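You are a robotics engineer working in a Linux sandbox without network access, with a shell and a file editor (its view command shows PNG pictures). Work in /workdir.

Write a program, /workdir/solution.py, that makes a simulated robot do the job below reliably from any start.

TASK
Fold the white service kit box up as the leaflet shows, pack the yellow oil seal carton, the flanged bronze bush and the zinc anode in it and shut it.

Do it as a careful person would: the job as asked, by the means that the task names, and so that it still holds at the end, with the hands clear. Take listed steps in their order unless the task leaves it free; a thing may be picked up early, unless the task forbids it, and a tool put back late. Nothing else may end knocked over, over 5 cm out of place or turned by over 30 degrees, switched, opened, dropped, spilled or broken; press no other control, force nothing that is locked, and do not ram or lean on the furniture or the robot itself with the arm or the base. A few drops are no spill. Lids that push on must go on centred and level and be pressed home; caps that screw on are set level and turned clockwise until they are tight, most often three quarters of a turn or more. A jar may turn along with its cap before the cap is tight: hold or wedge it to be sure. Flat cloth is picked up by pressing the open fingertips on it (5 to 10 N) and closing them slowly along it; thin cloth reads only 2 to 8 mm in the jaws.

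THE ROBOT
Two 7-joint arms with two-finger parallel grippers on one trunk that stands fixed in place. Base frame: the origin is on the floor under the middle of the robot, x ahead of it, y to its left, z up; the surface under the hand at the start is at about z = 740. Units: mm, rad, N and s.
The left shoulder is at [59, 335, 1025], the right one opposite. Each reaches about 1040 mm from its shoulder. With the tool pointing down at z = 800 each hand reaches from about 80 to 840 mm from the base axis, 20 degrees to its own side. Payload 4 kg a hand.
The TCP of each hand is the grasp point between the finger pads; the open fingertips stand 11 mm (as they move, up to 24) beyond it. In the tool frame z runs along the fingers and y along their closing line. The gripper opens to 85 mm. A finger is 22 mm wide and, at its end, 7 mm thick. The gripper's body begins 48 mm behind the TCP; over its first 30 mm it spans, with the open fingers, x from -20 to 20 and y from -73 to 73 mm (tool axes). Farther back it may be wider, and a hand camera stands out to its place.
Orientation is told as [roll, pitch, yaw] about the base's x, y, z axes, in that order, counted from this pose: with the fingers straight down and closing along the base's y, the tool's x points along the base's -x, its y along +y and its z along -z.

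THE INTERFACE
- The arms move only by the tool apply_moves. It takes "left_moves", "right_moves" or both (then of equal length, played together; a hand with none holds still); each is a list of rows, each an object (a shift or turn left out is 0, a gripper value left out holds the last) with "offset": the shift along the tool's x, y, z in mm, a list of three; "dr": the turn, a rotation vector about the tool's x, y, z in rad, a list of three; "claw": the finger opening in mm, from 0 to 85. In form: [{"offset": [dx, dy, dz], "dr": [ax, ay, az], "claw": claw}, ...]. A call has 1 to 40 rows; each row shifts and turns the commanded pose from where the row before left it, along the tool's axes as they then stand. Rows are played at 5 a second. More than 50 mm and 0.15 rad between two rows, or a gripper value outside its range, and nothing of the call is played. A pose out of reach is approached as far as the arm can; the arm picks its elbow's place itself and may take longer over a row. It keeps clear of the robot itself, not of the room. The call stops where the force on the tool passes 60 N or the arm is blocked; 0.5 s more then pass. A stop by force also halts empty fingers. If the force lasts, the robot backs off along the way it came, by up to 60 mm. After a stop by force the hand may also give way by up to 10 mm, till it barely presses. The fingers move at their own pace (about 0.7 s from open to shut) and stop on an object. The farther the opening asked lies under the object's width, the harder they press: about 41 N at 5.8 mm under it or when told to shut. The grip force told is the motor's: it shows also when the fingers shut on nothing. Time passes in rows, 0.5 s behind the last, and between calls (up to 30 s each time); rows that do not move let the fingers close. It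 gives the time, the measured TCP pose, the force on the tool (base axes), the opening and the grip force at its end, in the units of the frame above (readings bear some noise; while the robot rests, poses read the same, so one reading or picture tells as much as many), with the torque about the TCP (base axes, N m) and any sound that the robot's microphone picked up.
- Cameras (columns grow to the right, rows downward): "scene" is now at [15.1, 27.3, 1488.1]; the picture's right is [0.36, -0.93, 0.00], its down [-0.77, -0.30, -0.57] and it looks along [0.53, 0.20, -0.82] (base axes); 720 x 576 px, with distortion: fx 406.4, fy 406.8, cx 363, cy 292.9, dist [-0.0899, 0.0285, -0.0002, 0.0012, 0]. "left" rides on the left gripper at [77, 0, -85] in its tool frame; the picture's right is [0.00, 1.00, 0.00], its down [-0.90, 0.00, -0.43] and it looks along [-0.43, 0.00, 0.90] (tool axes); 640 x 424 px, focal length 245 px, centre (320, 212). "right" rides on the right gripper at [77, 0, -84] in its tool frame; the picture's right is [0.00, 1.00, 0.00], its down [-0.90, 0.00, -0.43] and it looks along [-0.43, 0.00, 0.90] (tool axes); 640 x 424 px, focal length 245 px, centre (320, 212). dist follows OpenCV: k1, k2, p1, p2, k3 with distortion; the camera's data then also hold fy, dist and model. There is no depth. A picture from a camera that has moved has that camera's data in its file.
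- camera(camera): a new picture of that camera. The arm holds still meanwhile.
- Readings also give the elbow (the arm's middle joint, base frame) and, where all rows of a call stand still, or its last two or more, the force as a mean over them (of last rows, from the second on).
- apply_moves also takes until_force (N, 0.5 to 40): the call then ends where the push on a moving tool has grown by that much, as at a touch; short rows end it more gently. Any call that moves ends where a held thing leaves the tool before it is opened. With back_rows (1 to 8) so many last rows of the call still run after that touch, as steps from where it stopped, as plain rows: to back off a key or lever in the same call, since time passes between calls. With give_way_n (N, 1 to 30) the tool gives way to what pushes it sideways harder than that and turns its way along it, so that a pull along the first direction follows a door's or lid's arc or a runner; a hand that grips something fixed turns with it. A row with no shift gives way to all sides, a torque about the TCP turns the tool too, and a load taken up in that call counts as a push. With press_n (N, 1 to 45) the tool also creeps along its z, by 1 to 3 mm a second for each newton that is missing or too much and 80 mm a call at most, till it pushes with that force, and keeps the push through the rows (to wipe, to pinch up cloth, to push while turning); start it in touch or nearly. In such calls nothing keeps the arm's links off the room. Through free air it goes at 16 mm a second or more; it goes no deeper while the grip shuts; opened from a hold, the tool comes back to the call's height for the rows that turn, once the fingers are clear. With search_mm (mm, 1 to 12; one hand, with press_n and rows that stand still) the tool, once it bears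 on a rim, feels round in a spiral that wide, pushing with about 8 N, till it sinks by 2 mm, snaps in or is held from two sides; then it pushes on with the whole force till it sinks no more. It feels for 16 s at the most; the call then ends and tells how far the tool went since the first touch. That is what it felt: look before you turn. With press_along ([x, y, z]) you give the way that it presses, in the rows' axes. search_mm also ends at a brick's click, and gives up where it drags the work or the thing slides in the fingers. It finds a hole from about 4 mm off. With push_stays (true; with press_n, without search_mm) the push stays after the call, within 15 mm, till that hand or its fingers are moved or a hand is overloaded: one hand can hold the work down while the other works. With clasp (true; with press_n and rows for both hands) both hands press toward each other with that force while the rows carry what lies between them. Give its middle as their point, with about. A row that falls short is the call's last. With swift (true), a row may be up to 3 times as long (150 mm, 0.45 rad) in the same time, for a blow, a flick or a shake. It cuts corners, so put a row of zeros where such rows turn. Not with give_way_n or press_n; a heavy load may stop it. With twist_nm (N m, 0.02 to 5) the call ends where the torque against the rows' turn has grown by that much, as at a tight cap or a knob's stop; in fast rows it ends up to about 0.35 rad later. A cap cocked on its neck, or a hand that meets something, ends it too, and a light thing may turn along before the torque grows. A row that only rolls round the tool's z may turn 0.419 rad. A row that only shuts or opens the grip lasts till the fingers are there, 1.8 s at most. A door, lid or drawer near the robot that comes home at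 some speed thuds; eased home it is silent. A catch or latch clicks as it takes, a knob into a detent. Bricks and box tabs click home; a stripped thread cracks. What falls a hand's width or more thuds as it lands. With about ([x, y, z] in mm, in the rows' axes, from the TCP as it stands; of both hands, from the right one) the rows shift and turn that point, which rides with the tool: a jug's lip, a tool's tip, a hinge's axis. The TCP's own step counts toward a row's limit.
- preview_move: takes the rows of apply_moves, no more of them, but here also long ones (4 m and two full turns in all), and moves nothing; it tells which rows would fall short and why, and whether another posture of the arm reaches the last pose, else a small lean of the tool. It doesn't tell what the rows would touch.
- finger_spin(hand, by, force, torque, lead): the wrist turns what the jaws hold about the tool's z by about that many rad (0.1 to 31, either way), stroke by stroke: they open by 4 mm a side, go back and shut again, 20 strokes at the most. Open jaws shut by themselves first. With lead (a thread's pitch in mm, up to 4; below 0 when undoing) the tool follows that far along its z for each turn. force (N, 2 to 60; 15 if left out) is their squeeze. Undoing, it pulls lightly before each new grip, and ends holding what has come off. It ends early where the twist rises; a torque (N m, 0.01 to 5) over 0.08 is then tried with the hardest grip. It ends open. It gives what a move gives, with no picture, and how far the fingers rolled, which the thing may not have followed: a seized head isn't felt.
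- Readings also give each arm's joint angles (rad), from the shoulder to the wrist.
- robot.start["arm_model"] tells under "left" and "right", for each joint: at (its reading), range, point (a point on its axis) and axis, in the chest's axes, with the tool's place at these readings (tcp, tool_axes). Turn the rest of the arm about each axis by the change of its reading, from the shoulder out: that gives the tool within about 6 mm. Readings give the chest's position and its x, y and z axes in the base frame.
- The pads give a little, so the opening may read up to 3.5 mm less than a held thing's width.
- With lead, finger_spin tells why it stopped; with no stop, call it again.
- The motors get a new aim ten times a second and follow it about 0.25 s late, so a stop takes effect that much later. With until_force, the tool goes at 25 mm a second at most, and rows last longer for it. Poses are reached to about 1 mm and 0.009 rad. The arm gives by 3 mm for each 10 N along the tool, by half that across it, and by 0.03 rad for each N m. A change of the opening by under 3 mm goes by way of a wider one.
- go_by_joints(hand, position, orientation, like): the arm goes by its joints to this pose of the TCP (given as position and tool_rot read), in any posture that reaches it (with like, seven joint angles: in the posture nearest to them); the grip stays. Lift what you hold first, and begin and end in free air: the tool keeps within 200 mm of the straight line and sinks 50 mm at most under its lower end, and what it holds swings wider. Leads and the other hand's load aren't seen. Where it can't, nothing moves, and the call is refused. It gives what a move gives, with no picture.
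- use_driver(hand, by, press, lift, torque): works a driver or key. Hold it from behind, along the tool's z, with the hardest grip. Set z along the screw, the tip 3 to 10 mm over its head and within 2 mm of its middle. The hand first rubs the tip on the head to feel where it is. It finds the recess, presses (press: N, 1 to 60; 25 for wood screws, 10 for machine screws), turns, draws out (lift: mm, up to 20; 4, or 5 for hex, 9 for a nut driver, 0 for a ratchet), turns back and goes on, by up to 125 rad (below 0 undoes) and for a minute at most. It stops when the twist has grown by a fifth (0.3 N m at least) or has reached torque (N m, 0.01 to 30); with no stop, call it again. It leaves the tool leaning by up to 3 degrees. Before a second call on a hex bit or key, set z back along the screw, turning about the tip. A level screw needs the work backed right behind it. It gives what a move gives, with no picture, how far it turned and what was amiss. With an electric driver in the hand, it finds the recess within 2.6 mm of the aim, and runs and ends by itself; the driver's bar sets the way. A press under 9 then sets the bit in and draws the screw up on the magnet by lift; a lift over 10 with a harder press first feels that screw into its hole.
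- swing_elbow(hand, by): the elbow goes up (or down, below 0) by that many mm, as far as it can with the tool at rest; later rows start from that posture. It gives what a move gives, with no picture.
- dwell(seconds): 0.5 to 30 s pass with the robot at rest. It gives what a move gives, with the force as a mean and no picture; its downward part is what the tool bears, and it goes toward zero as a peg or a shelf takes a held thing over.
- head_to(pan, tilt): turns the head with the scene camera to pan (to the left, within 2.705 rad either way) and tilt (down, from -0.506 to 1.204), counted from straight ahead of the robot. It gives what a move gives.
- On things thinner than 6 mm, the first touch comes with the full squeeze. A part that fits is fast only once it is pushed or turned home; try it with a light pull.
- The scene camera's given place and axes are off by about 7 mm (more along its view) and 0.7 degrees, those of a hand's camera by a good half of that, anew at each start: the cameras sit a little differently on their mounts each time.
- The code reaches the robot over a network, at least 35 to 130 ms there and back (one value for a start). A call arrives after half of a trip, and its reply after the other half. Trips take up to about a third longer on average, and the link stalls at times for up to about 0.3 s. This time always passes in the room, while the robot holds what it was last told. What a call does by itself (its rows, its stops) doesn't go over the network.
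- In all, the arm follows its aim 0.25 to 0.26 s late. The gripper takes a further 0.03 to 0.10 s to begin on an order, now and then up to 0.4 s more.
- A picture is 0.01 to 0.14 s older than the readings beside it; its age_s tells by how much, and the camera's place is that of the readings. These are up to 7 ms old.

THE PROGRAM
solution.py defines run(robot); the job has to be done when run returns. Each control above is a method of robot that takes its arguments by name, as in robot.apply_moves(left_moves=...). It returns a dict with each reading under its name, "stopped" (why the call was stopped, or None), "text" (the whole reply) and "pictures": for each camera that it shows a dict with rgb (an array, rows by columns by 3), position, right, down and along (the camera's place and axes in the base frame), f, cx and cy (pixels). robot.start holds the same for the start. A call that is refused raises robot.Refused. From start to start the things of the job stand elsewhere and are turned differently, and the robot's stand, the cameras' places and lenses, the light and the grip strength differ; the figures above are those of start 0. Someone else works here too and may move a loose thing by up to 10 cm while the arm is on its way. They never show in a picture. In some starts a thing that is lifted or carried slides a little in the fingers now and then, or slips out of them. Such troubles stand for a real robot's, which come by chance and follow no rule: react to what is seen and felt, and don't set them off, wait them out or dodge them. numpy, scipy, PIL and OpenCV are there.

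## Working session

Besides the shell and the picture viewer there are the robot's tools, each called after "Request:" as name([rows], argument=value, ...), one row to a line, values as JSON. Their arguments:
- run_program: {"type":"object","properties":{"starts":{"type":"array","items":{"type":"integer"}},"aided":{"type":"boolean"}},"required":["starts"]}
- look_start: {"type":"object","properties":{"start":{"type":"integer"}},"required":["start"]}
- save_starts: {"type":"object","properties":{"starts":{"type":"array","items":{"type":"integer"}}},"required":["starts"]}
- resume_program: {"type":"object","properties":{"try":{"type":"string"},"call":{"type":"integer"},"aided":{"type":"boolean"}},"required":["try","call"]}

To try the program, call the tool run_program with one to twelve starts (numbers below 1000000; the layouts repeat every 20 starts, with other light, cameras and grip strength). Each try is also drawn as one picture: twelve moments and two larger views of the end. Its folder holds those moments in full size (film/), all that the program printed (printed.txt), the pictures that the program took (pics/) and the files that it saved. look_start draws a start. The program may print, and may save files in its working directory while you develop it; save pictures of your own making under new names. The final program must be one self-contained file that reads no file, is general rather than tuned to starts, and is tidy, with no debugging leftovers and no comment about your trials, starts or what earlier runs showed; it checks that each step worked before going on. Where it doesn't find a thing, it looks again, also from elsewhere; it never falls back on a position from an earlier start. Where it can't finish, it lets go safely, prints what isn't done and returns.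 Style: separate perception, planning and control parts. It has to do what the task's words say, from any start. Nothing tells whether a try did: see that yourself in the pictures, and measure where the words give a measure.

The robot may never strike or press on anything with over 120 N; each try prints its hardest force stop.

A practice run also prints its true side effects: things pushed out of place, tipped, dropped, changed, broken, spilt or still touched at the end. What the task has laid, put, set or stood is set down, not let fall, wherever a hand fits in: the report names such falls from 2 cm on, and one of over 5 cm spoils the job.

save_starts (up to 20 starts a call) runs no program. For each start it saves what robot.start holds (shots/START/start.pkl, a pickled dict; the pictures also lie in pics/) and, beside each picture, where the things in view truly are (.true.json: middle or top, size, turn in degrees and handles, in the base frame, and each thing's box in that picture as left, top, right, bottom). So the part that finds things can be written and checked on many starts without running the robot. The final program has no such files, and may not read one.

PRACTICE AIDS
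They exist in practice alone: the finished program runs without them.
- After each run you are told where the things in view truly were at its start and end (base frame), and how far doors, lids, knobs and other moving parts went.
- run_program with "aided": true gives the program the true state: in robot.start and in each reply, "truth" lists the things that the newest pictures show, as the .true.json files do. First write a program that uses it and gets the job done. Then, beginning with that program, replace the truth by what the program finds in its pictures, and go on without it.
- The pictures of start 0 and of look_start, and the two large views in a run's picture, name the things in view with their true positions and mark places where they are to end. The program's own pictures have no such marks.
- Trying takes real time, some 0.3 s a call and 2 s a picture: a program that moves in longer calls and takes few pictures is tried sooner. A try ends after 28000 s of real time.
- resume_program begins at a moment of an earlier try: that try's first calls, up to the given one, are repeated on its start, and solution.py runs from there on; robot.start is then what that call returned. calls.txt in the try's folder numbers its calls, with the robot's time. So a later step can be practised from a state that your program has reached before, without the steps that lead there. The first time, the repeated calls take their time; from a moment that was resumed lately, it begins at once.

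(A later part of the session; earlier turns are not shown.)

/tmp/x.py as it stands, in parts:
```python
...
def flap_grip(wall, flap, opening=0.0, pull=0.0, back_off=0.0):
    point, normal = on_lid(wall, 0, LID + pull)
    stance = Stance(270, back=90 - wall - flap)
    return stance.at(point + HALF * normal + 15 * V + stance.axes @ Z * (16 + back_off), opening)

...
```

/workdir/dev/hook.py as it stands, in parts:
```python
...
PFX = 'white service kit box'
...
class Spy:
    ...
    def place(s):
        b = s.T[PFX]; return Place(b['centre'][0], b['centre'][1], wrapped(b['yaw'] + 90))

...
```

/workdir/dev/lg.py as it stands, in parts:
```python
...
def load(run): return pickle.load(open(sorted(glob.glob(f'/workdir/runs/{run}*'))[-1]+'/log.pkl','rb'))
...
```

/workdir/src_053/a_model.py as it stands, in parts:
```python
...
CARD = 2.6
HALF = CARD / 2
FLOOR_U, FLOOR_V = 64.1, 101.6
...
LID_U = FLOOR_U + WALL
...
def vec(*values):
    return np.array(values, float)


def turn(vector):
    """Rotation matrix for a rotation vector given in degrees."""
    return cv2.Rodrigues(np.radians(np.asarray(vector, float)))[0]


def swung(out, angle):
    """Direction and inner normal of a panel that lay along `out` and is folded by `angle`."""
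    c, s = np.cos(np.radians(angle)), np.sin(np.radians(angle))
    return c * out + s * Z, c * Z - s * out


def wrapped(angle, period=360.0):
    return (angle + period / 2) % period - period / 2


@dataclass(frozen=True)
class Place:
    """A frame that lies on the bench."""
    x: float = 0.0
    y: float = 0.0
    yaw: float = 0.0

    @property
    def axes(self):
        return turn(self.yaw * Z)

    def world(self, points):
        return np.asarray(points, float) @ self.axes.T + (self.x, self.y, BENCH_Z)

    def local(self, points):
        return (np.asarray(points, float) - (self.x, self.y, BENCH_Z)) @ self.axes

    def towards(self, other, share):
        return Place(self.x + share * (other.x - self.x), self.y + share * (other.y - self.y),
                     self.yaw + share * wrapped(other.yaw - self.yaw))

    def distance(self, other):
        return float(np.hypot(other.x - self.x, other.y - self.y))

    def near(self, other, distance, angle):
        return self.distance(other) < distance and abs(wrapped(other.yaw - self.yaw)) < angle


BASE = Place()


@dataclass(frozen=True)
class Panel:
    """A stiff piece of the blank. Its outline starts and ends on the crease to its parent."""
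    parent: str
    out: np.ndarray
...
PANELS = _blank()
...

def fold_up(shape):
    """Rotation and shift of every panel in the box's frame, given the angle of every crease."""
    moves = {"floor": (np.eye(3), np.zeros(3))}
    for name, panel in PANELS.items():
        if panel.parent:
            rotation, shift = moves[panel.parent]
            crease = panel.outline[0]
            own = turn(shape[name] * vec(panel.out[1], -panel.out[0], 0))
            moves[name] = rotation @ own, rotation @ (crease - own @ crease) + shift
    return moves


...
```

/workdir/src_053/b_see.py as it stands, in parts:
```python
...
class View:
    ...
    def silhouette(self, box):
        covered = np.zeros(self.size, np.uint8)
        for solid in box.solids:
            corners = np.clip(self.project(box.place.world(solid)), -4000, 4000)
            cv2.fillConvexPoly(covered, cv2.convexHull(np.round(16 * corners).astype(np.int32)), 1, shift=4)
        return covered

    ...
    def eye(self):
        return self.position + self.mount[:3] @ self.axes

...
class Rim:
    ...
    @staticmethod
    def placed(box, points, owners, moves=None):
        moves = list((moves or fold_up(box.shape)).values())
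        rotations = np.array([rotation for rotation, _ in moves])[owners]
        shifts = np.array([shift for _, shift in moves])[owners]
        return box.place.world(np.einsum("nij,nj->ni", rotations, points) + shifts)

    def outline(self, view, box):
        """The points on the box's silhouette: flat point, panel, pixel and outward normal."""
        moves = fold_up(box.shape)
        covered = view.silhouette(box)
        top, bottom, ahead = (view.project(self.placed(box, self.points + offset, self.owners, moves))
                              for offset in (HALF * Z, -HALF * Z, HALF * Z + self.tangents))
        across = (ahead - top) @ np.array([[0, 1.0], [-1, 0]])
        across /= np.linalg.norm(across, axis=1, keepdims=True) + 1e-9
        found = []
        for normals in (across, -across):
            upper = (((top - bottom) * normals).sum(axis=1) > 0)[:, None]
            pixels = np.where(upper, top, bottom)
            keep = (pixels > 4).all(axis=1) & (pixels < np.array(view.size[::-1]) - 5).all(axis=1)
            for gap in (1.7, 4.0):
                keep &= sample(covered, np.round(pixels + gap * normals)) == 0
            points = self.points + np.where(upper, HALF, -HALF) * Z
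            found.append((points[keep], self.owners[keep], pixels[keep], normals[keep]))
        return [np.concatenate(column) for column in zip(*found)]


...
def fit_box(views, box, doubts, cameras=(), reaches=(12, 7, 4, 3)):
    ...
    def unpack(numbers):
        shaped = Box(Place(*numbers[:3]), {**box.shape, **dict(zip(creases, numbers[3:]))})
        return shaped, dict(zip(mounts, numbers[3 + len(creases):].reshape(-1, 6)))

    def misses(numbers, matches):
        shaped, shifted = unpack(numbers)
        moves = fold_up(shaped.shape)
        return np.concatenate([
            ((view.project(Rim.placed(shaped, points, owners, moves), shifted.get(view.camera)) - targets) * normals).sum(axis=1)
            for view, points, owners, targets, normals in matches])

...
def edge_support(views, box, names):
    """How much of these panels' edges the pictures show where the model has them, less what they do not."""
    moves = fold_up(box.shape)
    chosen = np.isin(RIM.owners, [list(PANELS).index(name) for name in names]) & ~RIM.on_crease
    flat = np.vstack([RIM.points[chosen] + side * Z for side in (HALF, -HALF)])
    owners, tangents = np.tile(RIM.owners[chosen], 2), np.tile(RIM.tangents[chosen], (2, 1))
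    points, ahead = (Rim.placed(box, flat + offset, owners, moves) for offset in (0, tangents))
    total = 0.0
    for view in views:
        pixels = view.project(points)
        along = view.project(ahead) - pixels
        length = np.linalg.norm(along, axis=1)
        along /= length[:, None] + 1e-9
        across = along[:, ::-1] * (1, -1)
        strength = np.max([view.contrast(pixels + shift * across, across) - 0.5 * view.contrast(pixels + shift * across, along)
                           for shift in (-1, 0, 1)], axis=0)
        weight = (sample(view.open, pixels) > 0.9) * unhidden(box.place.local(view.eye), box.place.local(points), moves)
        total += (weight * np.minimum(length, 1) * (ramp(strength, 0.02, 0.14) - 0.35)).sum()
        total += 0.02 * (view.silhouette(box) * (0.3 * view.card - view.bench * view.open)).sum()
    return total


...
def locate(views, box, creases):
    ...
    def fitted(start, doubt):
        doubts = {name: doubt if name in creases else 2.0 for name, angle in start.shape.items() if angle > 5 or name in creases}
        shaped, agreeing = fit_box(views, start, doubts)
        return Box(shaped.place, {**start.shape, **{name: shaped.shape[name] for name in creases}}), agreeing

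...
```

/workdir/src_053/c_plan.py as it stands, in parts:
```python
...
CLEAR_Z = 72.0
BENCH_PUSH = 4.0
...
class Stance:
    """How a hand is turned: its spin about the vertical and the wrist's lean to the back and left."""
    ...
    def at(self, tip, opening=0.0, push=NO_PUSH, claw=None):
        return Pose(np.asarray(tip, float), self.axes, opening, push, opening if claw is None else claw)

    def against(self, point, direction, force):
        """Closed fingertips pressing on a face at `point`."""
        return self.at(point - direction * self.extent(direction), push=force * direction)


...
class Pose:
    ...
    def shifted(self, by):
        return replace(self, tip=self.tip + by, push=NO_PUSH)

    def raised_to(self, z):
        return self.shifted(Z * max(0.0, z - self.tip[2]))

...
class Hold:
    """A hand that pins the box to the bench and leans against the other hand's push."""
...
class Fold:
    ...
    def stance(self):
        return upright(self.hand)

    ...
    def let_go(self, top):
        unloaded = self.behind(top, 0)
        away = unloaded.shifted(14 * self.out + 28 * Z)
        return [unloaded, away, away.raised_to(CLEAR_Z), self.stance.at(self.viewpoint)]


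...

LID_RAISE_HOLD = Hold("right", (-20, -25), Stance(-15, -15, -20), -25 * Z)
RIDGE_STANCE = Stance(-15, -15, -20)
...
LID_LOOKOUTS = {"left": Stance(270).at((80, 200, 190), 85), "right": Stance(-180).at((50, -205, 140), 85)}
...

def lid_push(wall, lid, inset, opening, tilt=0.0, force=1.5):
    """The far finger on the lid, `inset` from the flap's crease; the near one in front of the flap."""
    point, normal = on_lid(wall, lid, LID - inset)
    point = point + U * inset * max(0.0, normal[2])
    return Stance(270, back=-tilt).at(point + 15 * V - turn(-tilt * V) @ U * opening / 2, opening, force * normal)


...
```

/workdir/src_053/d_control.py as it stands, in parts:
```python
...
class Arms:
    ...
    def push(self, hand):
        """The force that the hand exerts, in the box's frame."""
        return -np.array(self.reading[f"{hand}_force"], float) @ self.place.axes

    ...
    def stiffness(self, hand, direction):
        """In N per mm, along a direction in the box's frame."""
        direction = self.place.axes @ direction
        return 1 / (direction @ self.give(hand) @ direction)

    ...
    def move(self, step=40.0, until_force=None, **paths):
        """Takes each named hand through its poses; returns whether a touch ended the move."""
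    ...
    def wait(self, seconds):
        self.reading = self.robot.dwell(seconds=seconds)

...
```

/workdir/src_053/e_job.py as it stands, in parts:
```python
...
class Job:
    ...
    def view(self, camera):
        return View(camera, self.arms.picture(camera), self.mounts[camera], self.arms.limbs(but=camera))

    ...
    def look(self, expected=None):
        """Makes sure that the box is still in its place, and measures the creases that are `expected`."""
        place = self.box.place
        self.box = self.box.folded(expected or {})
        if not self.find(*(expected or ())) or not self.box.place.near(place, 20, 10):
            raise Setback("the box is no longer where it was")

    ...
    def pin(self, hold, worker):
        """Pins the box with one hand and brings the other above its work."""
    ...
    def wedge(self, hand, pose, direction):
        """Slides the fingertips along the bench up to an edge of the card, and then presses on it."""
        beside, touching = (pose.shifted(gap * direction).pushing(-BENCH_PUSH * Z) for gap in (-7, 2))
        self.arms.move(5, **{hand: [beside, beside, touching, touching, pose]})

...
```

```bash
cd /workdir; cat dev/x5.py; cat dev/res.py; cat dev/build.sh; cat dev/hook.py; ls pics start0 start0/pics
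```

```text
TRIES = 1
BACK_HINGE = vec(FLOOR_U, 15, HALF)
LID_HOLD = {"right": Hold("right", (-20, -25), Stance(-15, -15, -20), 2 * U - 30 * Z), "left": Hold("left", (-35, 40), Stance(180, 0, 12), -30 * Z)}

def flap_end(chord, slack):
    along, normal = swung(U, chord)
    return BACK_HINGE + (WALL + LID + FLAP - slack) * along - HALF * normal

def lid_edge(chord, extra=0.0):
    along, normal = swung(U, chord)
    tip = flap_end(chord, np.interp(chord, [0, 6, 30, 88], [0, 4, 9, 13])) + (11 - extra) * U
    lift = np.interp(chord, [0, 1, 3], [-BENCH_PUSH, 0.5, 1])
    return upright("left").at(tip, push=lift * normal - np.interp(chord, [0, 6, 30], [14, 11, 6]) * along)

def flap_grip(wall, flap, opening=0.0, pull=0.0, back_off=0.0):
    point, normal = on_lid(wall, 0, LID + pull)
    stance = Stance(270, back=90 - wall - flap)
    return stance.at(point + HALF * normal + 15 * V + stance.axes @ Z * (16 + back_off), opening)

def flap_scoop(box):
    moves = fold_up(box.shape)
    end = slab("flap", moves)[[1, 2, 5, 6]].mean(axis=0) - BACK_HINGE
    start = np.degrees(np.arctan2(end[2], end[0])); slack0 = WALL + LID + FLAP - np.hypot(end[0], end[2])
    def pose(chord, slack):
        return Stance(270, back=np.interp(chord, [10, 25], [4, 0])).at(flap_end(chord, slack) - 42.5 * U - np.clip(end[2] - 12, 10, 19) * Z, 85)
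    chords = np.linspace(start, max(start + 6, 58), 12)
    path = [pose(c, slack0 + np.interp(c - start, [0, 4, 30], [2, 5, 8])) for c in chords]
    return pose(start, slack0).shifted(9 * U), path

def take_flap(self):
    arms = self.arms
    entry, scoop = flap_scoop(self.box)
    self.pin(LID_HOLD["right"], entry.shifted(50 * Z))
    arms.move(20, left=entry)
    arms.move(12, left=scoop[:6]); self.view("scene")
    arms.move(12, left=scoop[6:]); self.view("scene")
    wall = 52
    grip = flap_grip(wall, 90 - wall, pull=-1)
    arms.move(12, left=[replace(grip, tip=grip.tip - w / 2 * U, opening=w, claw=w) for w in (64, 43, 22, 8)] + [grip] * 3); self.view("scene")
    return wall

def raise_lid(self):
    arms = self.arms
    self.pin(LID_HOLD["right"], FLAP_FOLD.outside(10, CLEAR_Z))
    arms.move(left=[FLAP_FOLD.outside(10, CLEAR_Z), FLAP_FOLD.outside(9, 12)])
    self.wedge("left", lid_edge(0), -U)
    missing = 14 + arms.push("left") @ U
    extra = np.clip(missing / arms.stiffness("left", U), -3, 4)
    arms.move(10, left=[lid_edge(c, extra) for c in (0, 1, 2, 3, 4, 6, 8, 10, 13, 16, 20, 25, 30, 35, 40)]); self.view("scene")
    arms.move(20, left=[lid_edge(40).shifted(25 * U + 10 * Z), Stance(270).at((215, 130, 120), 85)])
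    self.look({"back wall": 2, "lid": 12, "flap": 1})
    wall = take_flap(self)
    arms.move(15, left=[flap_grip(w, 90 - w, pull=1) for w in np.linspace(wall, 90, 7)]); self.view("scene")
    arms.wait(4)
    arms.move(18, left=[flap_grip(w, 90 - w - t, pull=-1) for w, t in zip(np.linspace(90, 58, 5), np.linspace(0, 15, 5))]); self.view("scene")
    arms.move(25, left=[flap_grip(58, 17, 60)] * 4 + [flap_grip(58, 17, 60, back_off=40), LID_LOOKOUTS["left"]])
    self.look({"back wall": 45, "lid": 8, "flap": 8})

def wing_push(hand, wall, lid, angle, force, gap=0.0):
    out = SIDE[hand] * V
    root, up = on_lid(wall, lid, 66)
    c, s = np.cos(np.radians(angle)), np.sin(np.radians(angle))
    along, normal = c * out + s * up, c * up - s * out
    hinge = root + HALF * up + LID_V * out
    stance = Stance(180 * SIDE[hand], left=SIDE[hand] * np.interp(angle, [20, 60, 90, 120], [30, 20, 8, 0]))
    if angle < 85:
        tip = hinge + WING * along - HALF * normal + stance.axes @ (11.5 * -out - 14 * Z) + gap * out
    else:
        tip = hinge + 11.5 * out - HALF * normal + WING * np.interp(angle, [90, 130], [0.7, 0.82]) * along
        tip = tip - normal * ((tip - hinge) @ normal + HALF + stance.extent(normal))
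    return stance.at(tip, push=force * normal)

def fold_wing(self, hand):
    arms, wall, lid = self.arms, self.angle("back wall"), self.angle("lid")
    def pose(angle, share, force, gap=0.0):
        return wing_push(hand, share * wall, share * lid, angle, force, gap)
    self.pin(LID_HOLD[OTHER[hand]], pose(0, 1, 0, 40).shifted(30 * Z))
    arms.move(20, **{hand: [pose(0, 0.95, 0, 14), pose(0, 0.95, 0, 0)]})
    stages = [(0, 1, 0), (4, 1.1, 1), (12, 1.2, 2), (25, 1.2, 3), (40, 1.15, 4), (55, 1.1, 4), (70, 1.05, 4), (84, 1, 4), (95, 0.9, 4), (105, 0.65, 4), (115, 0.35, 4), (125, 0.1, 4), (135, 0, 5), (150, 0, 7), (162, 0, 7)]
    for k in range(0, 15, 3):
        arms.move(10, **{hand: [pose(*s) for s in stages[k:k + 3]]}); self.view("scene")
    arms.wait(6)
    arms.move(15, **{hand: [pose(a, s, 0) for a, s in ((150, 0), (135, 0.1), (120, 0.4), (105, 0.7), (90, 0.8))]}); self.view("scene")
    arms.move(25, **{hand: pose(90, 0.8, 0).shifted(45 * SIDE[hand] * V + 35 * Z)})
    self.look({"back wall": 0.8 * wall, "lid": 0.8 * lid, f"{hand} wing": 96})

def everything(self):
    raise_lid(self)
    fold_wing(self, "left")
Job.raise_lid = everything
Job.withdraw = lambda self: None

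def restore(job, spy):
    spy.start.setdefault('arm_model', {'left': {'at': [-0.148, 0.36652, -0.52657, 1.44025, 0.18431, 1.38387, 2.75727], 'point': [[60.0, 330.0, -128.4], [59.2, 335.3, 0.0], [132.8, 352.7, 196.4], [205.3, 358.0, 394.0], [393.0, 275.4, 356.4], [489.5, 236.2, 336.7], [489.4, 236.0, 169.3]], 'axis': [[0.0, 0.0, -1.0], [-0.1474, 0.9891, 0.0], [0.3545, 0.0528, 0.9336], [0.3366, 0.9242, -0.1801], [0.9111, -0.368, -0.1857], [0.3745, 0.9272, 0.0], [0.0001, 0.0, -1.0]], 'tcp': [489.4, 236.0, 27.2]}, 'right': {'at': [-0.07121, 0.5695, -0.72065, 1.38823, 0.3735, 1.32052, 2.48168], 'point': [[60.0, -330.0, -128.4], [59.6, -335.4, 0.0], [172.3, -349.8, 177.2], [282.3, -352.8, 356.6], [438.5, -223.6, 307.7], [519.3, -160.3, 281.7], [519.3, -159.7, 114.2]], 'axis': [[0.0, 0.0, 1.0], [0.0712, 0.9975, 0.0], [-0.5379, 0.0384, -0.8421], [-0.5008, 0.7891, 0.3558], [-0.7645, -0.596, 0.2456], [-0.6144, 0.789, 0.0023], [-0.0003, -0.0031, 1.0]], 'tcp': [519.3, -159.2, -27.8]}})
    job.adopt(Box(Place(**{'x': 430.0, 'y': 140.0, 'yaw': 7.993605777301127e-15}), {'front wall': 90.0, 'wall top': 90.0, 'inner wall': 90.0, 'back wall': 0.0, 'lid': 0.0, 'flap': 0.0, 'left side': 89.0, 'left front ear': 89.0, 'left back ear': 89.0, 'left wing': 0.0, 'right side': 89.0, 'right front ear': 89.0, 'right back ear': 89.0, 'right wing': 0.0}))
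    for k, v in {'scene': [-3.7850241502666893, -6.405927658639911, 4.532550174870359, -0.09783651473335796, 0.009405904059184554, -0.13485189769790146], 'left': [2.3334106555548493, -0.3151124709855594, 0.4589168931348101, -0.15221922914443609, -0.1573503395098124, 0.17447531444185502], 'right': [3.1448283316772025, -1.0934604956318899, 0.46827465980191263, -0.08203966029722093, -0.05659819912894795, -0.30094580182253344]}.items(): job.mounts[k][:] = v
    job.parts = {k: Place(*v) for k, v in {'oil seal carton': (607.0, -185.0, 105.0), 'bronze bush': (686.0, -163.0, 105.0), 'zinc anode': (763.0, -142.0, 105.0)}.items()}
    job.holding = None
    job.seat = lambda stage: None
    for k, v in {'left back ear': 89.7, 'left side': 91.8, 'back wall': -0.0, 'inner wall': 90.7, 'left front ear': 89.6, 'wall top': 88.4, 'right front ear': 89.6, 'front wall': 89.3, 'right back ear': 90.4, 'lid': 0.0, 'right side': 91.8, 'left wing': 0.0, 'flap': -0.0, 'right wing': 0.0}.items(): spy.now.setdefault(k, v)
    for h in HANDS:
        job.arms._settle(h, True)
RESUME = restore
#!/bin/bash
# build.sh final | build.sh AID FIRST LAST [extra.py]
cd /workdir
cat src/a_model.py src/b_see.py src/c_plan.py src/d_control.py src/e_job.py > solution.py
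if [ "$1" != final ]; then
  echo -e "\nAID, FIRST, LAST, RESUME = $1, $2, $3, None" >> solution.py
  cat dev/hook.py >> solution.py
  [ -n "$4" ] && cat $4 >> solution.py
fi
python3 -c "exec(open('/workdir/solution.py').read())" && wc -l solution.py

# ---------------- development hook ----------------
import builtins, pickle, sys, time, traceback
np.set_printoptions(precision=1, suppress=True, linewidth=220)
PFX = 'white service kit box'
NAMES = {'lid flap': 'flap', 'left lid wing': 'left wing', 'right lid wing': 'right wing', 'front wall top': 'wall top', 'inner front wall': 'inner wall'}
SHORT = lambda k: ''.join(w[0] for w in k.split()).upper() if ' ' in k else k


class Spy:
    def __init__(s, robot):
        s.r, s.start, s.Refused = robot, robot.start, robot.Refused
        s.T, s.log, s.n, s.job, s.seen, s.now = {}, [], 0, None, {}, {}
        s.f = open('trace.txt', 'w'); s.take(robot.start)

    def take(s, r):
        t = r.get('truth') or []
        if isinstance(t, dict): t = t.get('things', [])
        for x in t:
            s.T[x['name']] = x
            if 'now' in x and x['name'].startswith(PFX):
                k = x['name'].replace(PFX, '').strip(); s.now[NAMES.get(k, k)] = x['now']

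    def place(s):
        b = s.T[PFX]; return Place(b['centre'][0], b['centre'][1], wrapped(b['yaw'] + 90))

    def say(s, *a):
        print(*a, file=s.f); s.f.flush()

    def __getattr__(s, name):
        def call(**kw):
            r = getattr(s.r, name)(**kw); s.n += 1; s.take(r); a = s.job.arms
            where = [f.name + ':' + str(f.lineno) for f in traceback.extract_stack()[:-1] if hasattr(Job, f.name) and f.name not in ('run', 'view', 'look', 'find', 'attempt')][-2:]
            e = {k: v for k, v in r.items() if k not in ('pictures', 'truth')}
            e.update(n=s.n, call=name, where=where, aim=dict(a.aim), T=dict(s.T), now=dict(s.now), box=s.job.box and (vars(s.job.box.place), s.job.box.shape),
                     hands=[h for h in HANDS if h + '_moves' in kw], mounts={k: v.copy() for k, v in s.job.mounts.items()})
            if name == 'camera':
                p = dict(r['pictures'][kw['camera']]); p['rgb'] = cv2.imencode('.png', np.ascontiguousarray(p['rgb']))[1]
                e.update(camera=kw['camera'], picture=p, limbs=a.limbs(but=kw['camera']))
            s.log.append(e)
            o = f"{s.n} {r.get('t', 0):.0f}s {where[-1] if where else ''} {kw.get('camera', '')}"
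            if name != 'camera':
                old, a.reading = a.reading, r
                for h in (e['hands'] or HANDS):
                    d = (a.measured(h)[0] - a.aim[h][0]) @ a.place.axes
                    o += f" |{h[0]} {a.pose(h).tip.round().astype(int)} e{d.round().astype(int)} P{a.push(h).round().astype(int)} w{a.opening(h):.0f}"
                a.reading = old
                ex = [l[:110] for l in r['text'].split('\n') if not l.startswith(('left_', 'right_', 't:', 'chest', 'head', 'stops so far')) and 'joints allow' not in l]
                o += ' ' + ' '.join(ex)
            ch = {k: v for k, v in s.now.items() if abs(v - s.seen.get(k, 0)) >= 2}; s.seen.update(ch)
            o += ' ' + ' '.join(f'{SHORT(k)}={v:.0f}' for k, v in ch.items())
            if PFX in s.T:
                p = s.place(); q = s.seen.get('place')
                if q is None or p.distance(q) > 1.5 or abs(p.yaw - q.yaw) > 1: o += f' box({p.x:.0f},{p.y:.0f},{p.yaw:.0f})'; s.seen['place'] = p
                if s.T[PFX].get('tilt'): o += f" tilt{s.T[PFX]['tilt']}"
            for k, x in s.T.items():
                if not k.startswith(PFX) and 'centre' in x:
                    c = vec(*x['centre'])
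                    if k in s.seen and np.linalg.norm(c - s.seen[k]) > 4: o += f" {k.split()[-1]}@{c.round().astype(int)}"; s.seen[k] = c
                    s.seen.setdefault(k, c)
            if name == 'camera' and o.split()[-1] == kw['camera']: return r
            s.say(re.sub(r'\[ +', '[', re.sub(' +', ' ', o)))
            return r
        return call


def run(robot):
    spy = Spy(robot); job = Job(spy); spy.job = job
    real_locate, real_search = locate, search_part

    def watched_locate(views, box, creases):
        found, n = real_locate(views, box, creases)
        if PFX not in spy.T:
            spy.say('   seen', n, vec(found.place.x, found.place.y, found.place.yaw), ' '.join(f'{SHORT(k)}={found.shape[k]:.0f}' for k in creases))
            return found, n
        true = Box(spy.place(), {**box.shape, **{k: v for k, v in spy.now.items() if k in creases}})
        p = found.place; d = vec(p.x - true.place.x, p.y - true.place.y, wrapped(p.yaw - true.place.yaw))
        bad = np.abs(d).max() > 3.5; wrong = [k for k in creases if abs(found.shape[k] - true.shape[k]) > 8]
        spy.say('   st', n, d, 'BADPLACE' if bad else '', ' '.join(f'{SHORT(k)}={found.shape[k]:.0f}/{true.shape[k]:.0f}' for k in creases), 'BADANGLE' if wrong else '')
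        if AID and bad: found = replace(found, place=true.place)
        if AID and wrong: found = replace(found, shape=true.shape)
        return found, n

    def watched_search(view, part, *a, **k):
        score, p = real_search(view, part, *a, **k)
        t = next((x for n, x in spy.T.items() if n.endswith(part.name)), None)
        spy.say('   part', part.name, view.camera, k, f'{score:.2f}', vec(p.x - t['centre'][0], p.y - t['centre'][1], wrapped(p.yaw - t['yaw'], part.symmetry)) if t else vec(p.x, p.y, p.yaw))
        return score, p

    def loud(*a):
        spy.say('!!', *a); builtins.print(*a)

    globals().update(locate=watched_locate, search_part=watched_search, print=lambda *a, **k: builtins.print(*a, **k) if k else loud(*a))
    steps = job.steps()
    if RESUME:
        RESUME(job, spy)
    job.steps = lambda: [replace(s, action=lambda s=s: (spy.say('==', s.name), s.action())) for s in steps[FIRST:LAST]]
    try:
        job.run()
    except Exception:
        spy.say(traceback.format_exc()); builtins.print(traceback.format_exc()[-600:])
    finally:
        pickle.dump(spy.log, open('log.pkl', 'wb'))
        builtins.print(spy.n, 'calls', ' '.join(f'{SHORT(k)}={v:.0f}' for k, v in spy.now.items() if k in TOP))
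pics:
leaf.png
leaf2.png
m0.png
m12.png
m18.png
m6.png
o.png

start0:
pics

start0/pics:
000_left.json
000_left.png
000_right.json
000_right.png
000_scene.json
000_scene.png
```

View /workdir/pics/leaf.png

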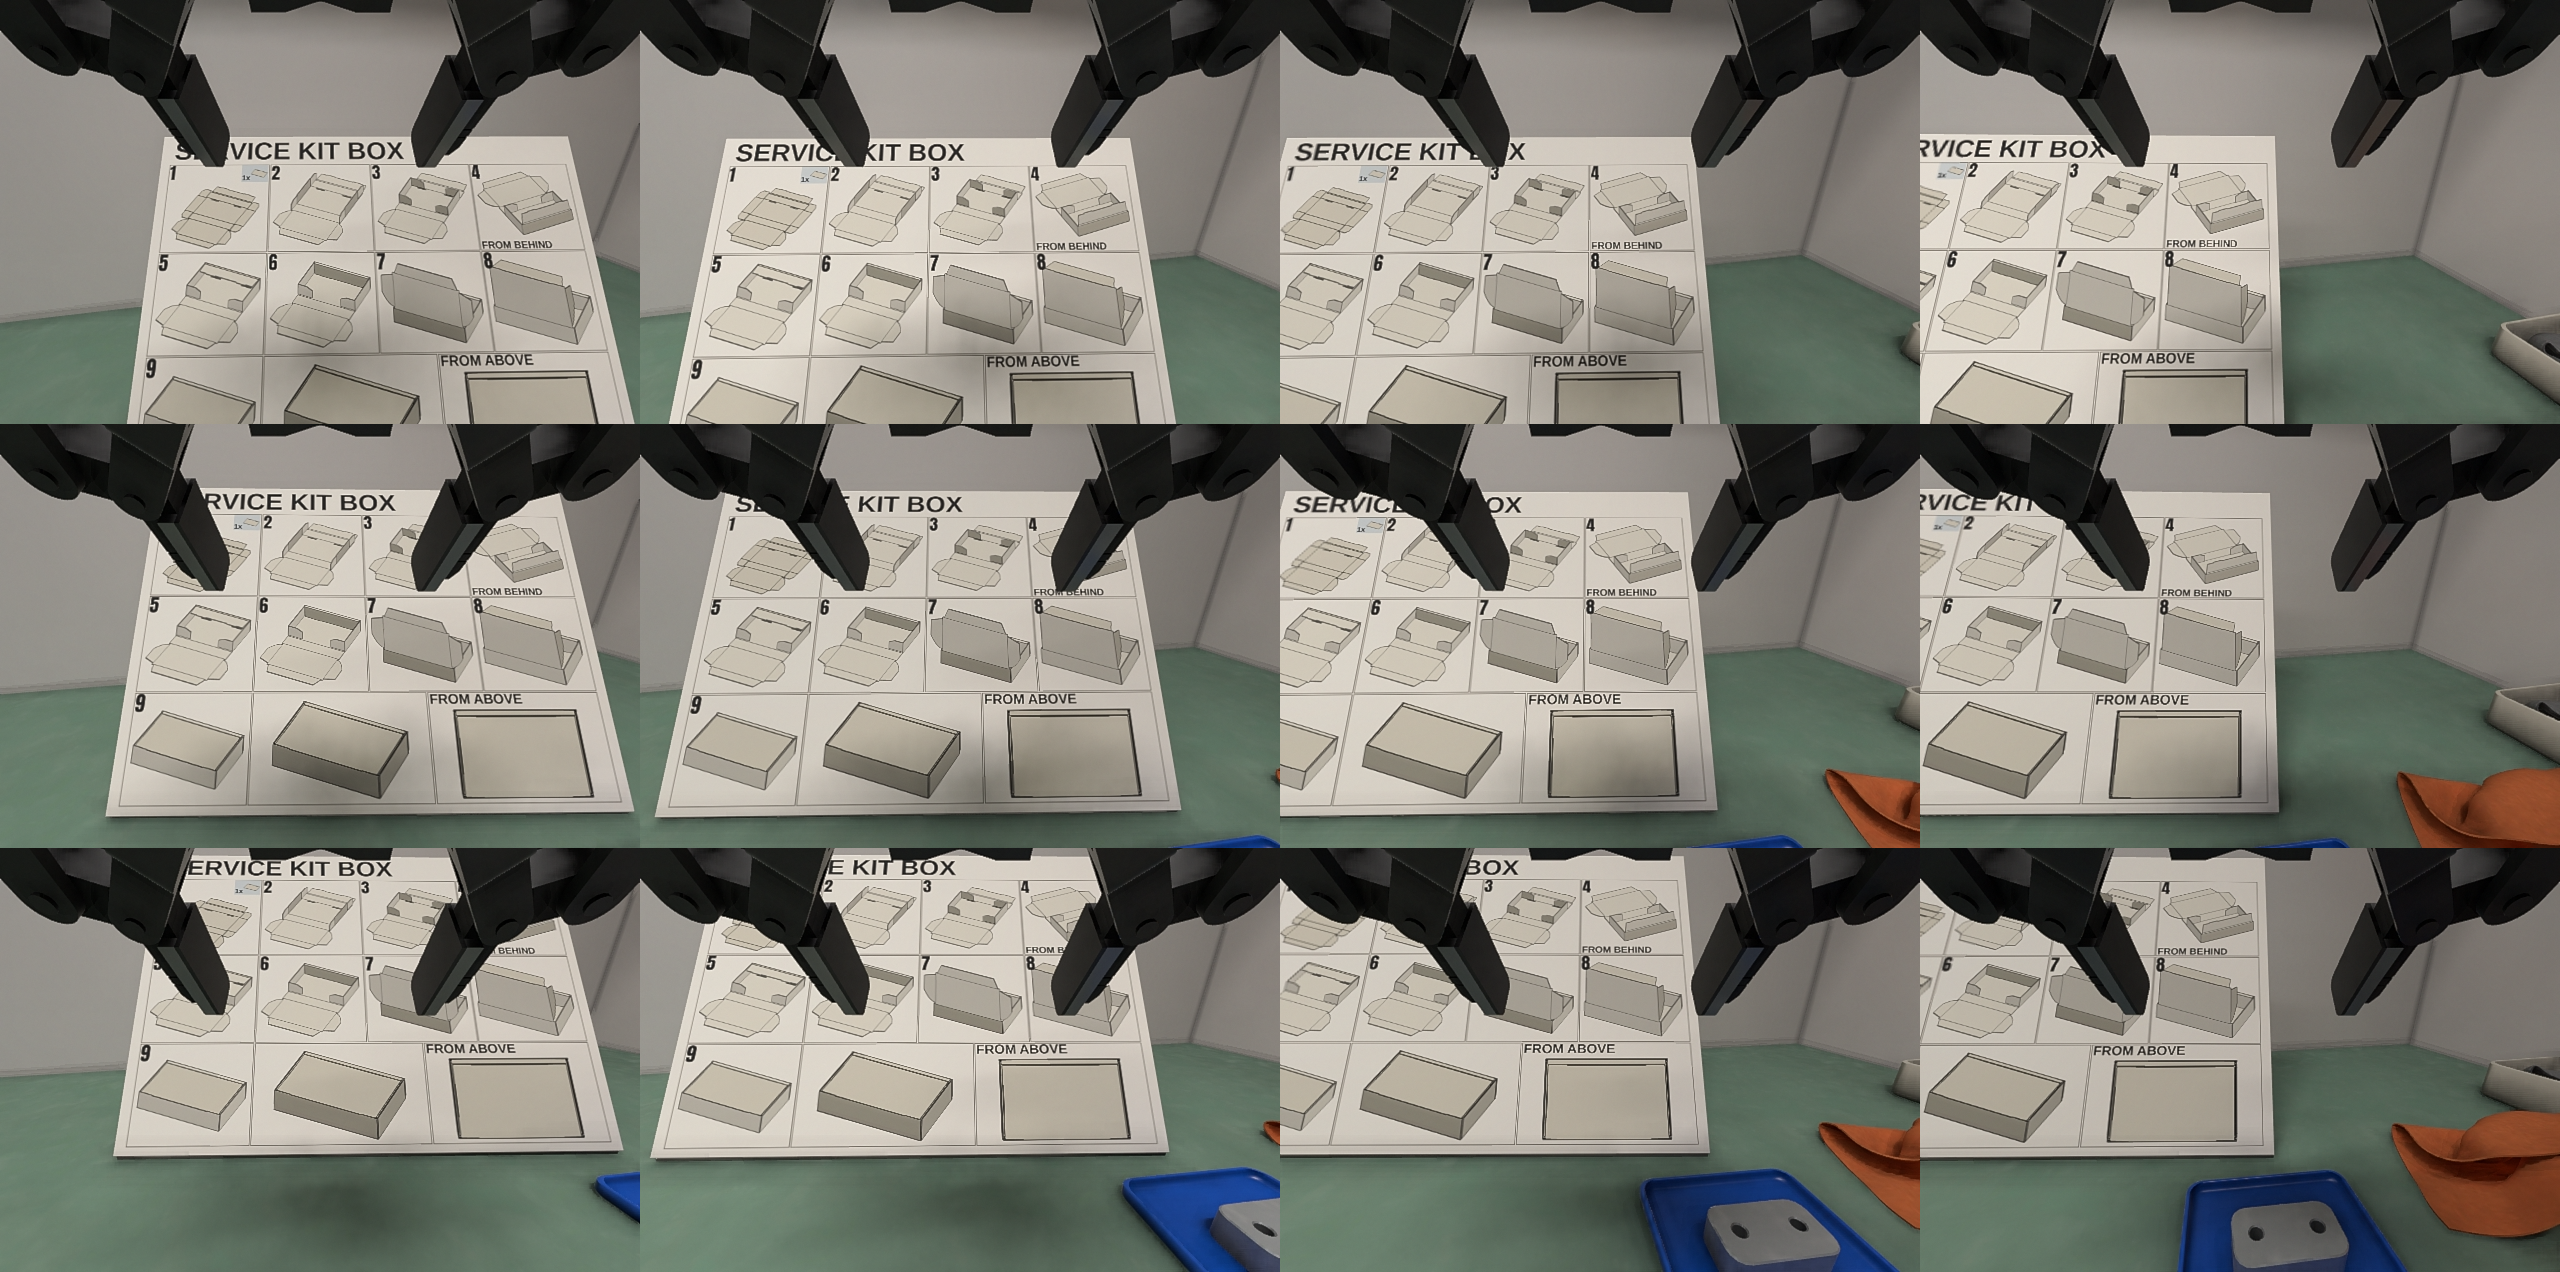

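View /workdir/pics/leaf2.png

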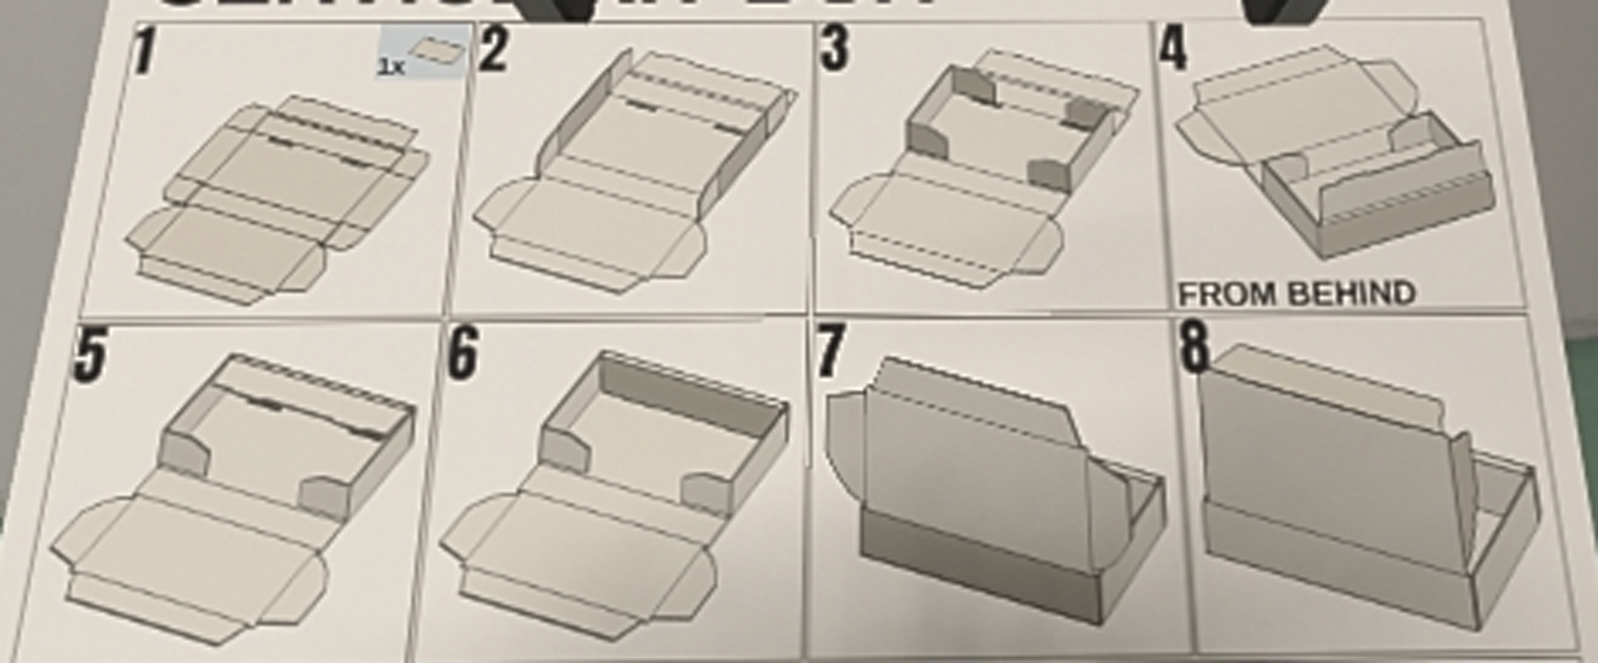

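```bash
cd /workdir; cat runs/060_start14/trace.txt | cut -c1-230; ls runs/060_start14 runs/060_start14/pics | head -60
```

```text
== raise the lid
1 383s travel:1436 |l [39 215 131] e[-1 0 1] P[0 0 0] w0 |r [40 -214 134] e[0 1 4] P[1 1 1] w0 RS=90 LS=90 RFE=89 LFE=89 RBE=90 LBE=90 IW=25 WT=53 FW=39 box(430,140,0)
2 385s travel:1437 |l [282 14 70] e[1 -1 -2] P[0 1 1] w0 |r [-20 -27 72] e[0 -2 1] P[-1 1 0] w0 
   st 210 [ 0.5  1.9 -0.3]   
6 389s bear_down:1449 |r [-20 -26 13] e[0 0 -2] P[0 -1 0] w0 
7 390s bear_down:1451 |r [-20 -26 4] e[3 5 16] P[0 1 -27] w0 
   st 201 [ 0.3  1.7 -0.5]   
11 394s raise_lid:2022 |l [282 16 13] e[2 1 1] P[1 0 0] w0 
12 396s wedge:1541 |l [270 15 0] e[8 2 7] P[-11 -1 -6] w0 
13 401s raise_lid:2026 |l [214 16 118] e[1 1 2] P[-4 -2 -4] w0 BW=5 lid=44 flap=3 box(426,141,0)
15 405s raise_lid:2027 |l [213 130 121] e[-2 0 1] P[0 0 1] w85 BW=-0 lid=12 flap=1
   st 274 [0.7 2.3 0.1]  BW=2/-0 lid=10/12 flap=1/1 
19 414s pin:1442 |l [224 15 64] e[1 0 0] P[0 1 0] w85 
20 415s raise_lid:2029 |l [221 16 14] e[-2 1 0] P[1 0 -1] w85 
21 419s raise_lid:2029 |l [184 15 80] e[1 0 0] P[0 0 0] w85 BW=6 lid=33
23 422s raise_lid:2029 |l [121 14 139] e[-1 -1 -1] P[-1 1 1] w85 BW=14 lid=53
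25 425s raise_lid:2029 |l [162 14 143] e[0 -1 0] P[0 0 -1] w5 BW=12 flap=9
27 428s raise_lid:2030 |l [64 15 179] e[0 0 0] P[-1 0 2] w4 BW=56 lid=45 flap=-5
29 433s raise_lid:2031 |l [65 15 179] e[0 0 0] P[-1 0 1] w4 |r [-19 -25 4] e[1 6 16] P[1 -1 -24] w0 
30 436s raise_lid:2032 |l [153 15 155] e[0 0 3] P[-1 2 -4] w3 BW=25 flap=4
32 439s raise_lid:2033 |l [80 200 191] e[0 0 1] P[0 -1 1] w85 lid=25 flap=2 box(428,142,0)
   st 246 [-0.4  2.7 -0. ]  BW=28/26 lid=23/25 flap=10/2 BADANGLE
36 453s pin:1442 |l [146 176 82] e[1 1 -1] P[0 -1 2] w0 
37 454s |l [148 135 52] e[1 1 1] P[0 0 0] w0 
38 456s |l [127 135 68] e[0 2 0] P[-1 -2 0] w0 BW=31 lid=30
40 458s |l [117 128 77] e[2 6 0] P[-3 -9 -2] w0 BW=35 LW=8 lid=37 box(430,138,-2)
42 459s |l [131 109 83] e[-1 5 -1] P[-1 -4 2] w0 BW=40 LW=5 lid=33 box(434,131,-9)
44 462s |l [170 89 31] e[0 0 1] P[1 0 0] w0 BW=9 LW=-1 lid=15
46 464s |l [172 81 6] e[0 0 1] P[-1 -1 -2] w0 BW=0 lid=4
48 471s |l [172 81 6] e[0 0 0] P[1 1 -1] w0 |r [-17 -32 4] e[4 1 16] P[-1 6 -27] w0 
49 473s |l [139 109 78] e[1 0 -1] P[0 1 0] w0 BW=6 lid=12
51 475s |l [137 154 114] e[-2 1 0] P[-1 -1 0] w0 
   st 100 [-14.   -1.7   9.9] BADPLACE BW=19/6 lid=2/12 LW=107/-2 BADANGLE
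!! The box is folded, packed and shut.
runs/060_start14:
calls.txt
film
film.png
log.pkl
pics
printed.txt
solution.py
trace.txt

runs/060_start14/pics:
238_right.json
238_right.png
241_scene.json
241_scene.png
242_left.json
242_left.png
243_right.json
243_right.png
246_scene.json
246_scene.png
247_left.json
247_left.png
248_right.json
248_right.png
252_scene.json
252_scene.png
254_scene.json
254_scene.png
255_left.json
255_left.png
256_right.json
256_right.png
260_scene.json
260_scene.png
262_scene.json
262_scene.png
264_scene.json
264_scene.png
266_scene.json
266_scene.png
269_scene.json
269_scene.png
271_scene.json
271_scene.png
272_left.json
272_left.png
273_right.json
273_right.png
277_scene.json
277_scene.png
279_scene.json
279_scene.png
281_scene.json
281_scene.png
283_scene.json
283_scene.png
285_scene.json
285_scene.png
288_scene.json
```

```bash
cd /workdir; python3 - <<'EOF'
import re
def sub(path, old, new, count=1):
    s = open(path).read()
    assert s.count(old) >= 1, (path, old)
    if count == 1: assert s.count(old) == 1, (path, old, s.count(old))
    open(path, 'w').write(s.replace(old, new))

a = 'src/a_model.py'
s = open(a).read()
i, j = s.index('def fold_up(shape):'), s.index('@dataclass(frozen=True)\nclass Part:')
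s = s[:i] + '''@dataclass(frozen=True)
class Box:
    """Where the box stands, how far each crease is folded and which panel lies on the bench."""
    place: Place
    shape: dict
    lying: str = "floor"

    def folded(self, angles):
        return replace(self, shape={**self.shape, **angles})

    @cached_property
    def moves(self):
        """Rotation and shift of every panel from its place in the flat blank."""
        moves = {"floor": (np.eye(3), np.zeros(3))}
        for name, panel in PANELS.items():
            if panel.parent:
                rotation, shift = moves[panel.parent]
                crease = panel.outline[0]
                own = turn(self.shape[name] * vec(panel.out[1], -panel.out[0], 0))
                moves[name] = rotation @ own, rotation @ (crease - own @ crease) + shift
        tipped, lifted = moves[self.lying]
        return {name: (tipped.T @ rotation, tipped.T @ (shift - lifted)) for name, (rotation, shift) in moves.items()}

    @cached_property
    def solids(self):
        """Corners of both faces of every panel."""
        return [np.vstack([PANELS[name].outline + side * Z for side in (HALF, -HALF)]) @ rotation.T + shift
                for name, (rotation, shift) in self.moves.items()]

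    @property
    def height(self):
        return max(solid[:, 2].max() for solid in self.solids)


''' + s[j:]
open(a, 'w').write(s)

b = 'src/b_see.py'
sub(b, '''    def placed(box, points, owners, moves=None):
        moves = list((moves or fold_up(box.shape)).values())
        rotations = np.array([rotation for rotation, _ in moves])[owners]
        shifts = np.array([shift for _, shift in moves])[owners]
''', '''    def placed(box, points, owners):
        rotations, shifts = (np.array(column)[owners] for column in zip(*box.moves.values()))
''')
sub(b, '''        moves = fold_up(box.shape)
        covered = view.silhouette(box)''', '''        covered = view.silhouette(box)''')
sub(b, 'self.points + offset, self.owners, moves))', 'self.points + offset, self.owners))')
sub(b, 'shaped = Box(Place(*numbers[:3]), {**box.shape, **dict(zip(creases, numbers[3:]))})', 'shaped = replace(box, place=Place(*numbers[:3])).folded(dict(zip(creases, numbers[3:])))')
sub(b, '''        moves = fold_up(shaped.shape)
''', '')
sub(b, 'Rim.placed(shaped, points, owners, moves)', 'Rim.placed(shaped, points, owners)')
sub(b, '''    moves = fold_up(box.shape)
    chosen''', '''    chosen''')
sub(b, 'flat + offset, owners, moves) for', 'flat + offset, owners) for')
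sub(b, 'box.place.local(points), moves)', 'box.place.local(points), box.moves)')
sub(b, 'return Box(shaped.place, {**start.shape, **{name: shaped.shape[name] for name in creases}}), agreeing', 'return replace(start, place=shaped.place).folded({name: shaped.shape[name] for name in creases}), agreeing')
EOF
grep -n "fold_up\|slab(" src/*.py
python3 - <<'EOF'
import pickle
L = pickle.load(open('/workdir/runs/060_start14/log.pkl','rb'))
T = L[30]['T']
for k in T:
    if 'lid' in k or k == 'white service kit box' or 'back wall' in k: print(T[k])
EOF
```

```text
{'name': 'white service kit box', 'centre': [427.0, 142.0, 741.0], 'size': [203.0, 128.0, 3.0], 'yaw': -90.0, 'tilt': 0, 'foot_top_z': [740.0, 743.0]}
{'name': 'white service kit box back wall', 'centre': [511.0, 142.0, 751.0], 'moves': 'turns', 'axis': [0.0, -1.0, 0.0], 'pivot': [491.0, 142.0, 741.0], 'now': 24.8, 'shut_open': [90.0, 0.0]}
{'name': 'white service kit box left lid wing', 'centre': [552.0, 255.0, 817.0], 'handles': [[556.0, 266.0, 826.0]], 'moves': 'turns', 'axis': [0.35, 0.0, 0.94], 'pivot': [551.0, 239.0, 815.0], 'now': 0.1, 'shut_open': [90.0, 0.0]}
{'name': 'white service kit box lid flap', 'centre': [577.0, 142.0, 886.0], 'handles': [[580.0, 142.0, 896.0]], 'moves': 'turns', 'axis': [0.0, -1.0, 0.0], 'pivot': [572.0, 142.0, 870.0], 'now': 4.3, 'shut_open': [90.0, 0.0]}
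{'name': 'white service kit box lid', 'centre': [552.0, 142.0, 815.0], 'moves': 'turns', 'axis': [0.0, -1.0, 0.0], 'pivot': [531.0, 142.0, 759.0], 'now': 44.4, 'shut_open': [90.0, 0.0]}
{'name': 'white service kit box right lid wing', 'centre': [553.0, 29.0, 817.0], 'handles': [[556.0, 18.0, 826.0]], 'moves': 'turns', 'axis': [-0.35, 0.0, -0.94], 'pivot': [552.0, 45.0, 815.0], 'now': 0.0, 'shut_open': [90.0, 0.0]}
```

```bash
cd /workdir; python3 - <<'EOF'
def sub(path, old, new):
    s = open(path).read()
    assert s.count(old) == 1, (path, old, s.count(old))
    open(path, 'w').write(s.replace(old, new))

c = 'src/c_plan.py'
sub(c, '''    @property
    def pose(self):
        return self.stance.against(vec(*self.spot, CARD), -Z, 0)
''', '''    @property
    def panel(self):
        return "lid" if self.spot[0] > LID_U else "floor"

    @property
    def pose(self):
        return self.stance.against(vec(*self.spot, CARD), -Z, 0)
''')
s = open(c).read()
i, j = s.index('def flap_grip('), s.index('def lid_push(')
s = s[:i] + '''def flap_side(angle, extra=0.0):
    """The fingertips against the flap's left edge, carrying the lid and the back wall up by friction."""
    along, normal = swung(U, angle)
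    tip = vec(FLOOR_U, np.interp(angle, [30, 90], [99.2, 97.6]) - extra, HALF) + 180 * along - HALF * normal
    return Stance(270).at(tip, push=-8 * V + np.interp(angle, [0, 1, 4], [-BENCH_PUSH, 1, 1.7]) * normal)


''' + s[j:]
s = s.replace('LID_RAISE_HOLD = Hold("right", (-20, -25), Stance(-15, -15, -20), -25 * Z)', 'LID_RAISE_HOLD = Hold("right", (-20, -25), Stance(-15, -15, -20), 4 * V - 36 * Z)')
open(c, 'w').write(s)

h = 'dev/hook.py'
sub(h, "b = s.T[PFX]; return Place(b['centre'][0], b['centre'][1], wrapped(b['yaw'] + 90))",
 "b = s.T[PFX]; yaw = wrapped(b['yaw'] + 90); w = s.T.get(PFX + ' back wall')\n        if b.get('tilt') and w: return Place(w['pivot'][0] - FLOOR_U * np.cos(np.radians(yaw)), w['pivot'][1] - FLOOR_U * np.sin(np.radians(yaw)), yaw)\n        return Place(b['centre'][0], b['centre'][1], yaw)")
EOF
cat > dev/x7.py <<'EOF'
TRIES = 1
def raise_lid(self):
    arms = self.arms
    self.box = self.box.folded({"front wall": 39, "wall top": 53, "inner wall": 25})
    beside = flap_side(0).shifted(8 * V)
    self.pin(LID_RAISE_HOLD, beside.raised_to(CLEAR_Z))
    arms.move(left=beside.raised_to(10))
    self.wedge("left", flap_side(0), -V)
    missing = 8 + arms.push("left") @ V
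    extra = np.clip(missing / arms.stiffness("left", V), -3, 4)
    for angles in ((0, 1, 2, 3, 4, 6), (9, 12, 15), (20, 25, 30), (35, 40, 45), (50, 55, 60), (65, 70, 75), (80, 85, 90), (95,)):
        arms.move(10, left=[flap_side(a, extra) for a in angles]); self.view("scene")
    arms.wait(4)
    arms.move(15, left=[flap_side(a, extra) for a in np.arange(95, 49, -5)]); self.view("scene")
    arms.move(25, left=[flap_side(50).shifted(14 * V), LID_LOOKOUTS["left"]])
    self.let_go()
    arms.move(**LID_LOOKOUTS)
    self.look({"back wall": 42, "lid": 2, "flap": 0})
Job.raise_lid = raise_lid
Job.withdraw = lambda self: None
EOF
cat dev/res.py dev/x7.py > /tmp/x.py; dev/build.sh False 9 10 /tmp/x.py
```

```text
1998 solution.py
```

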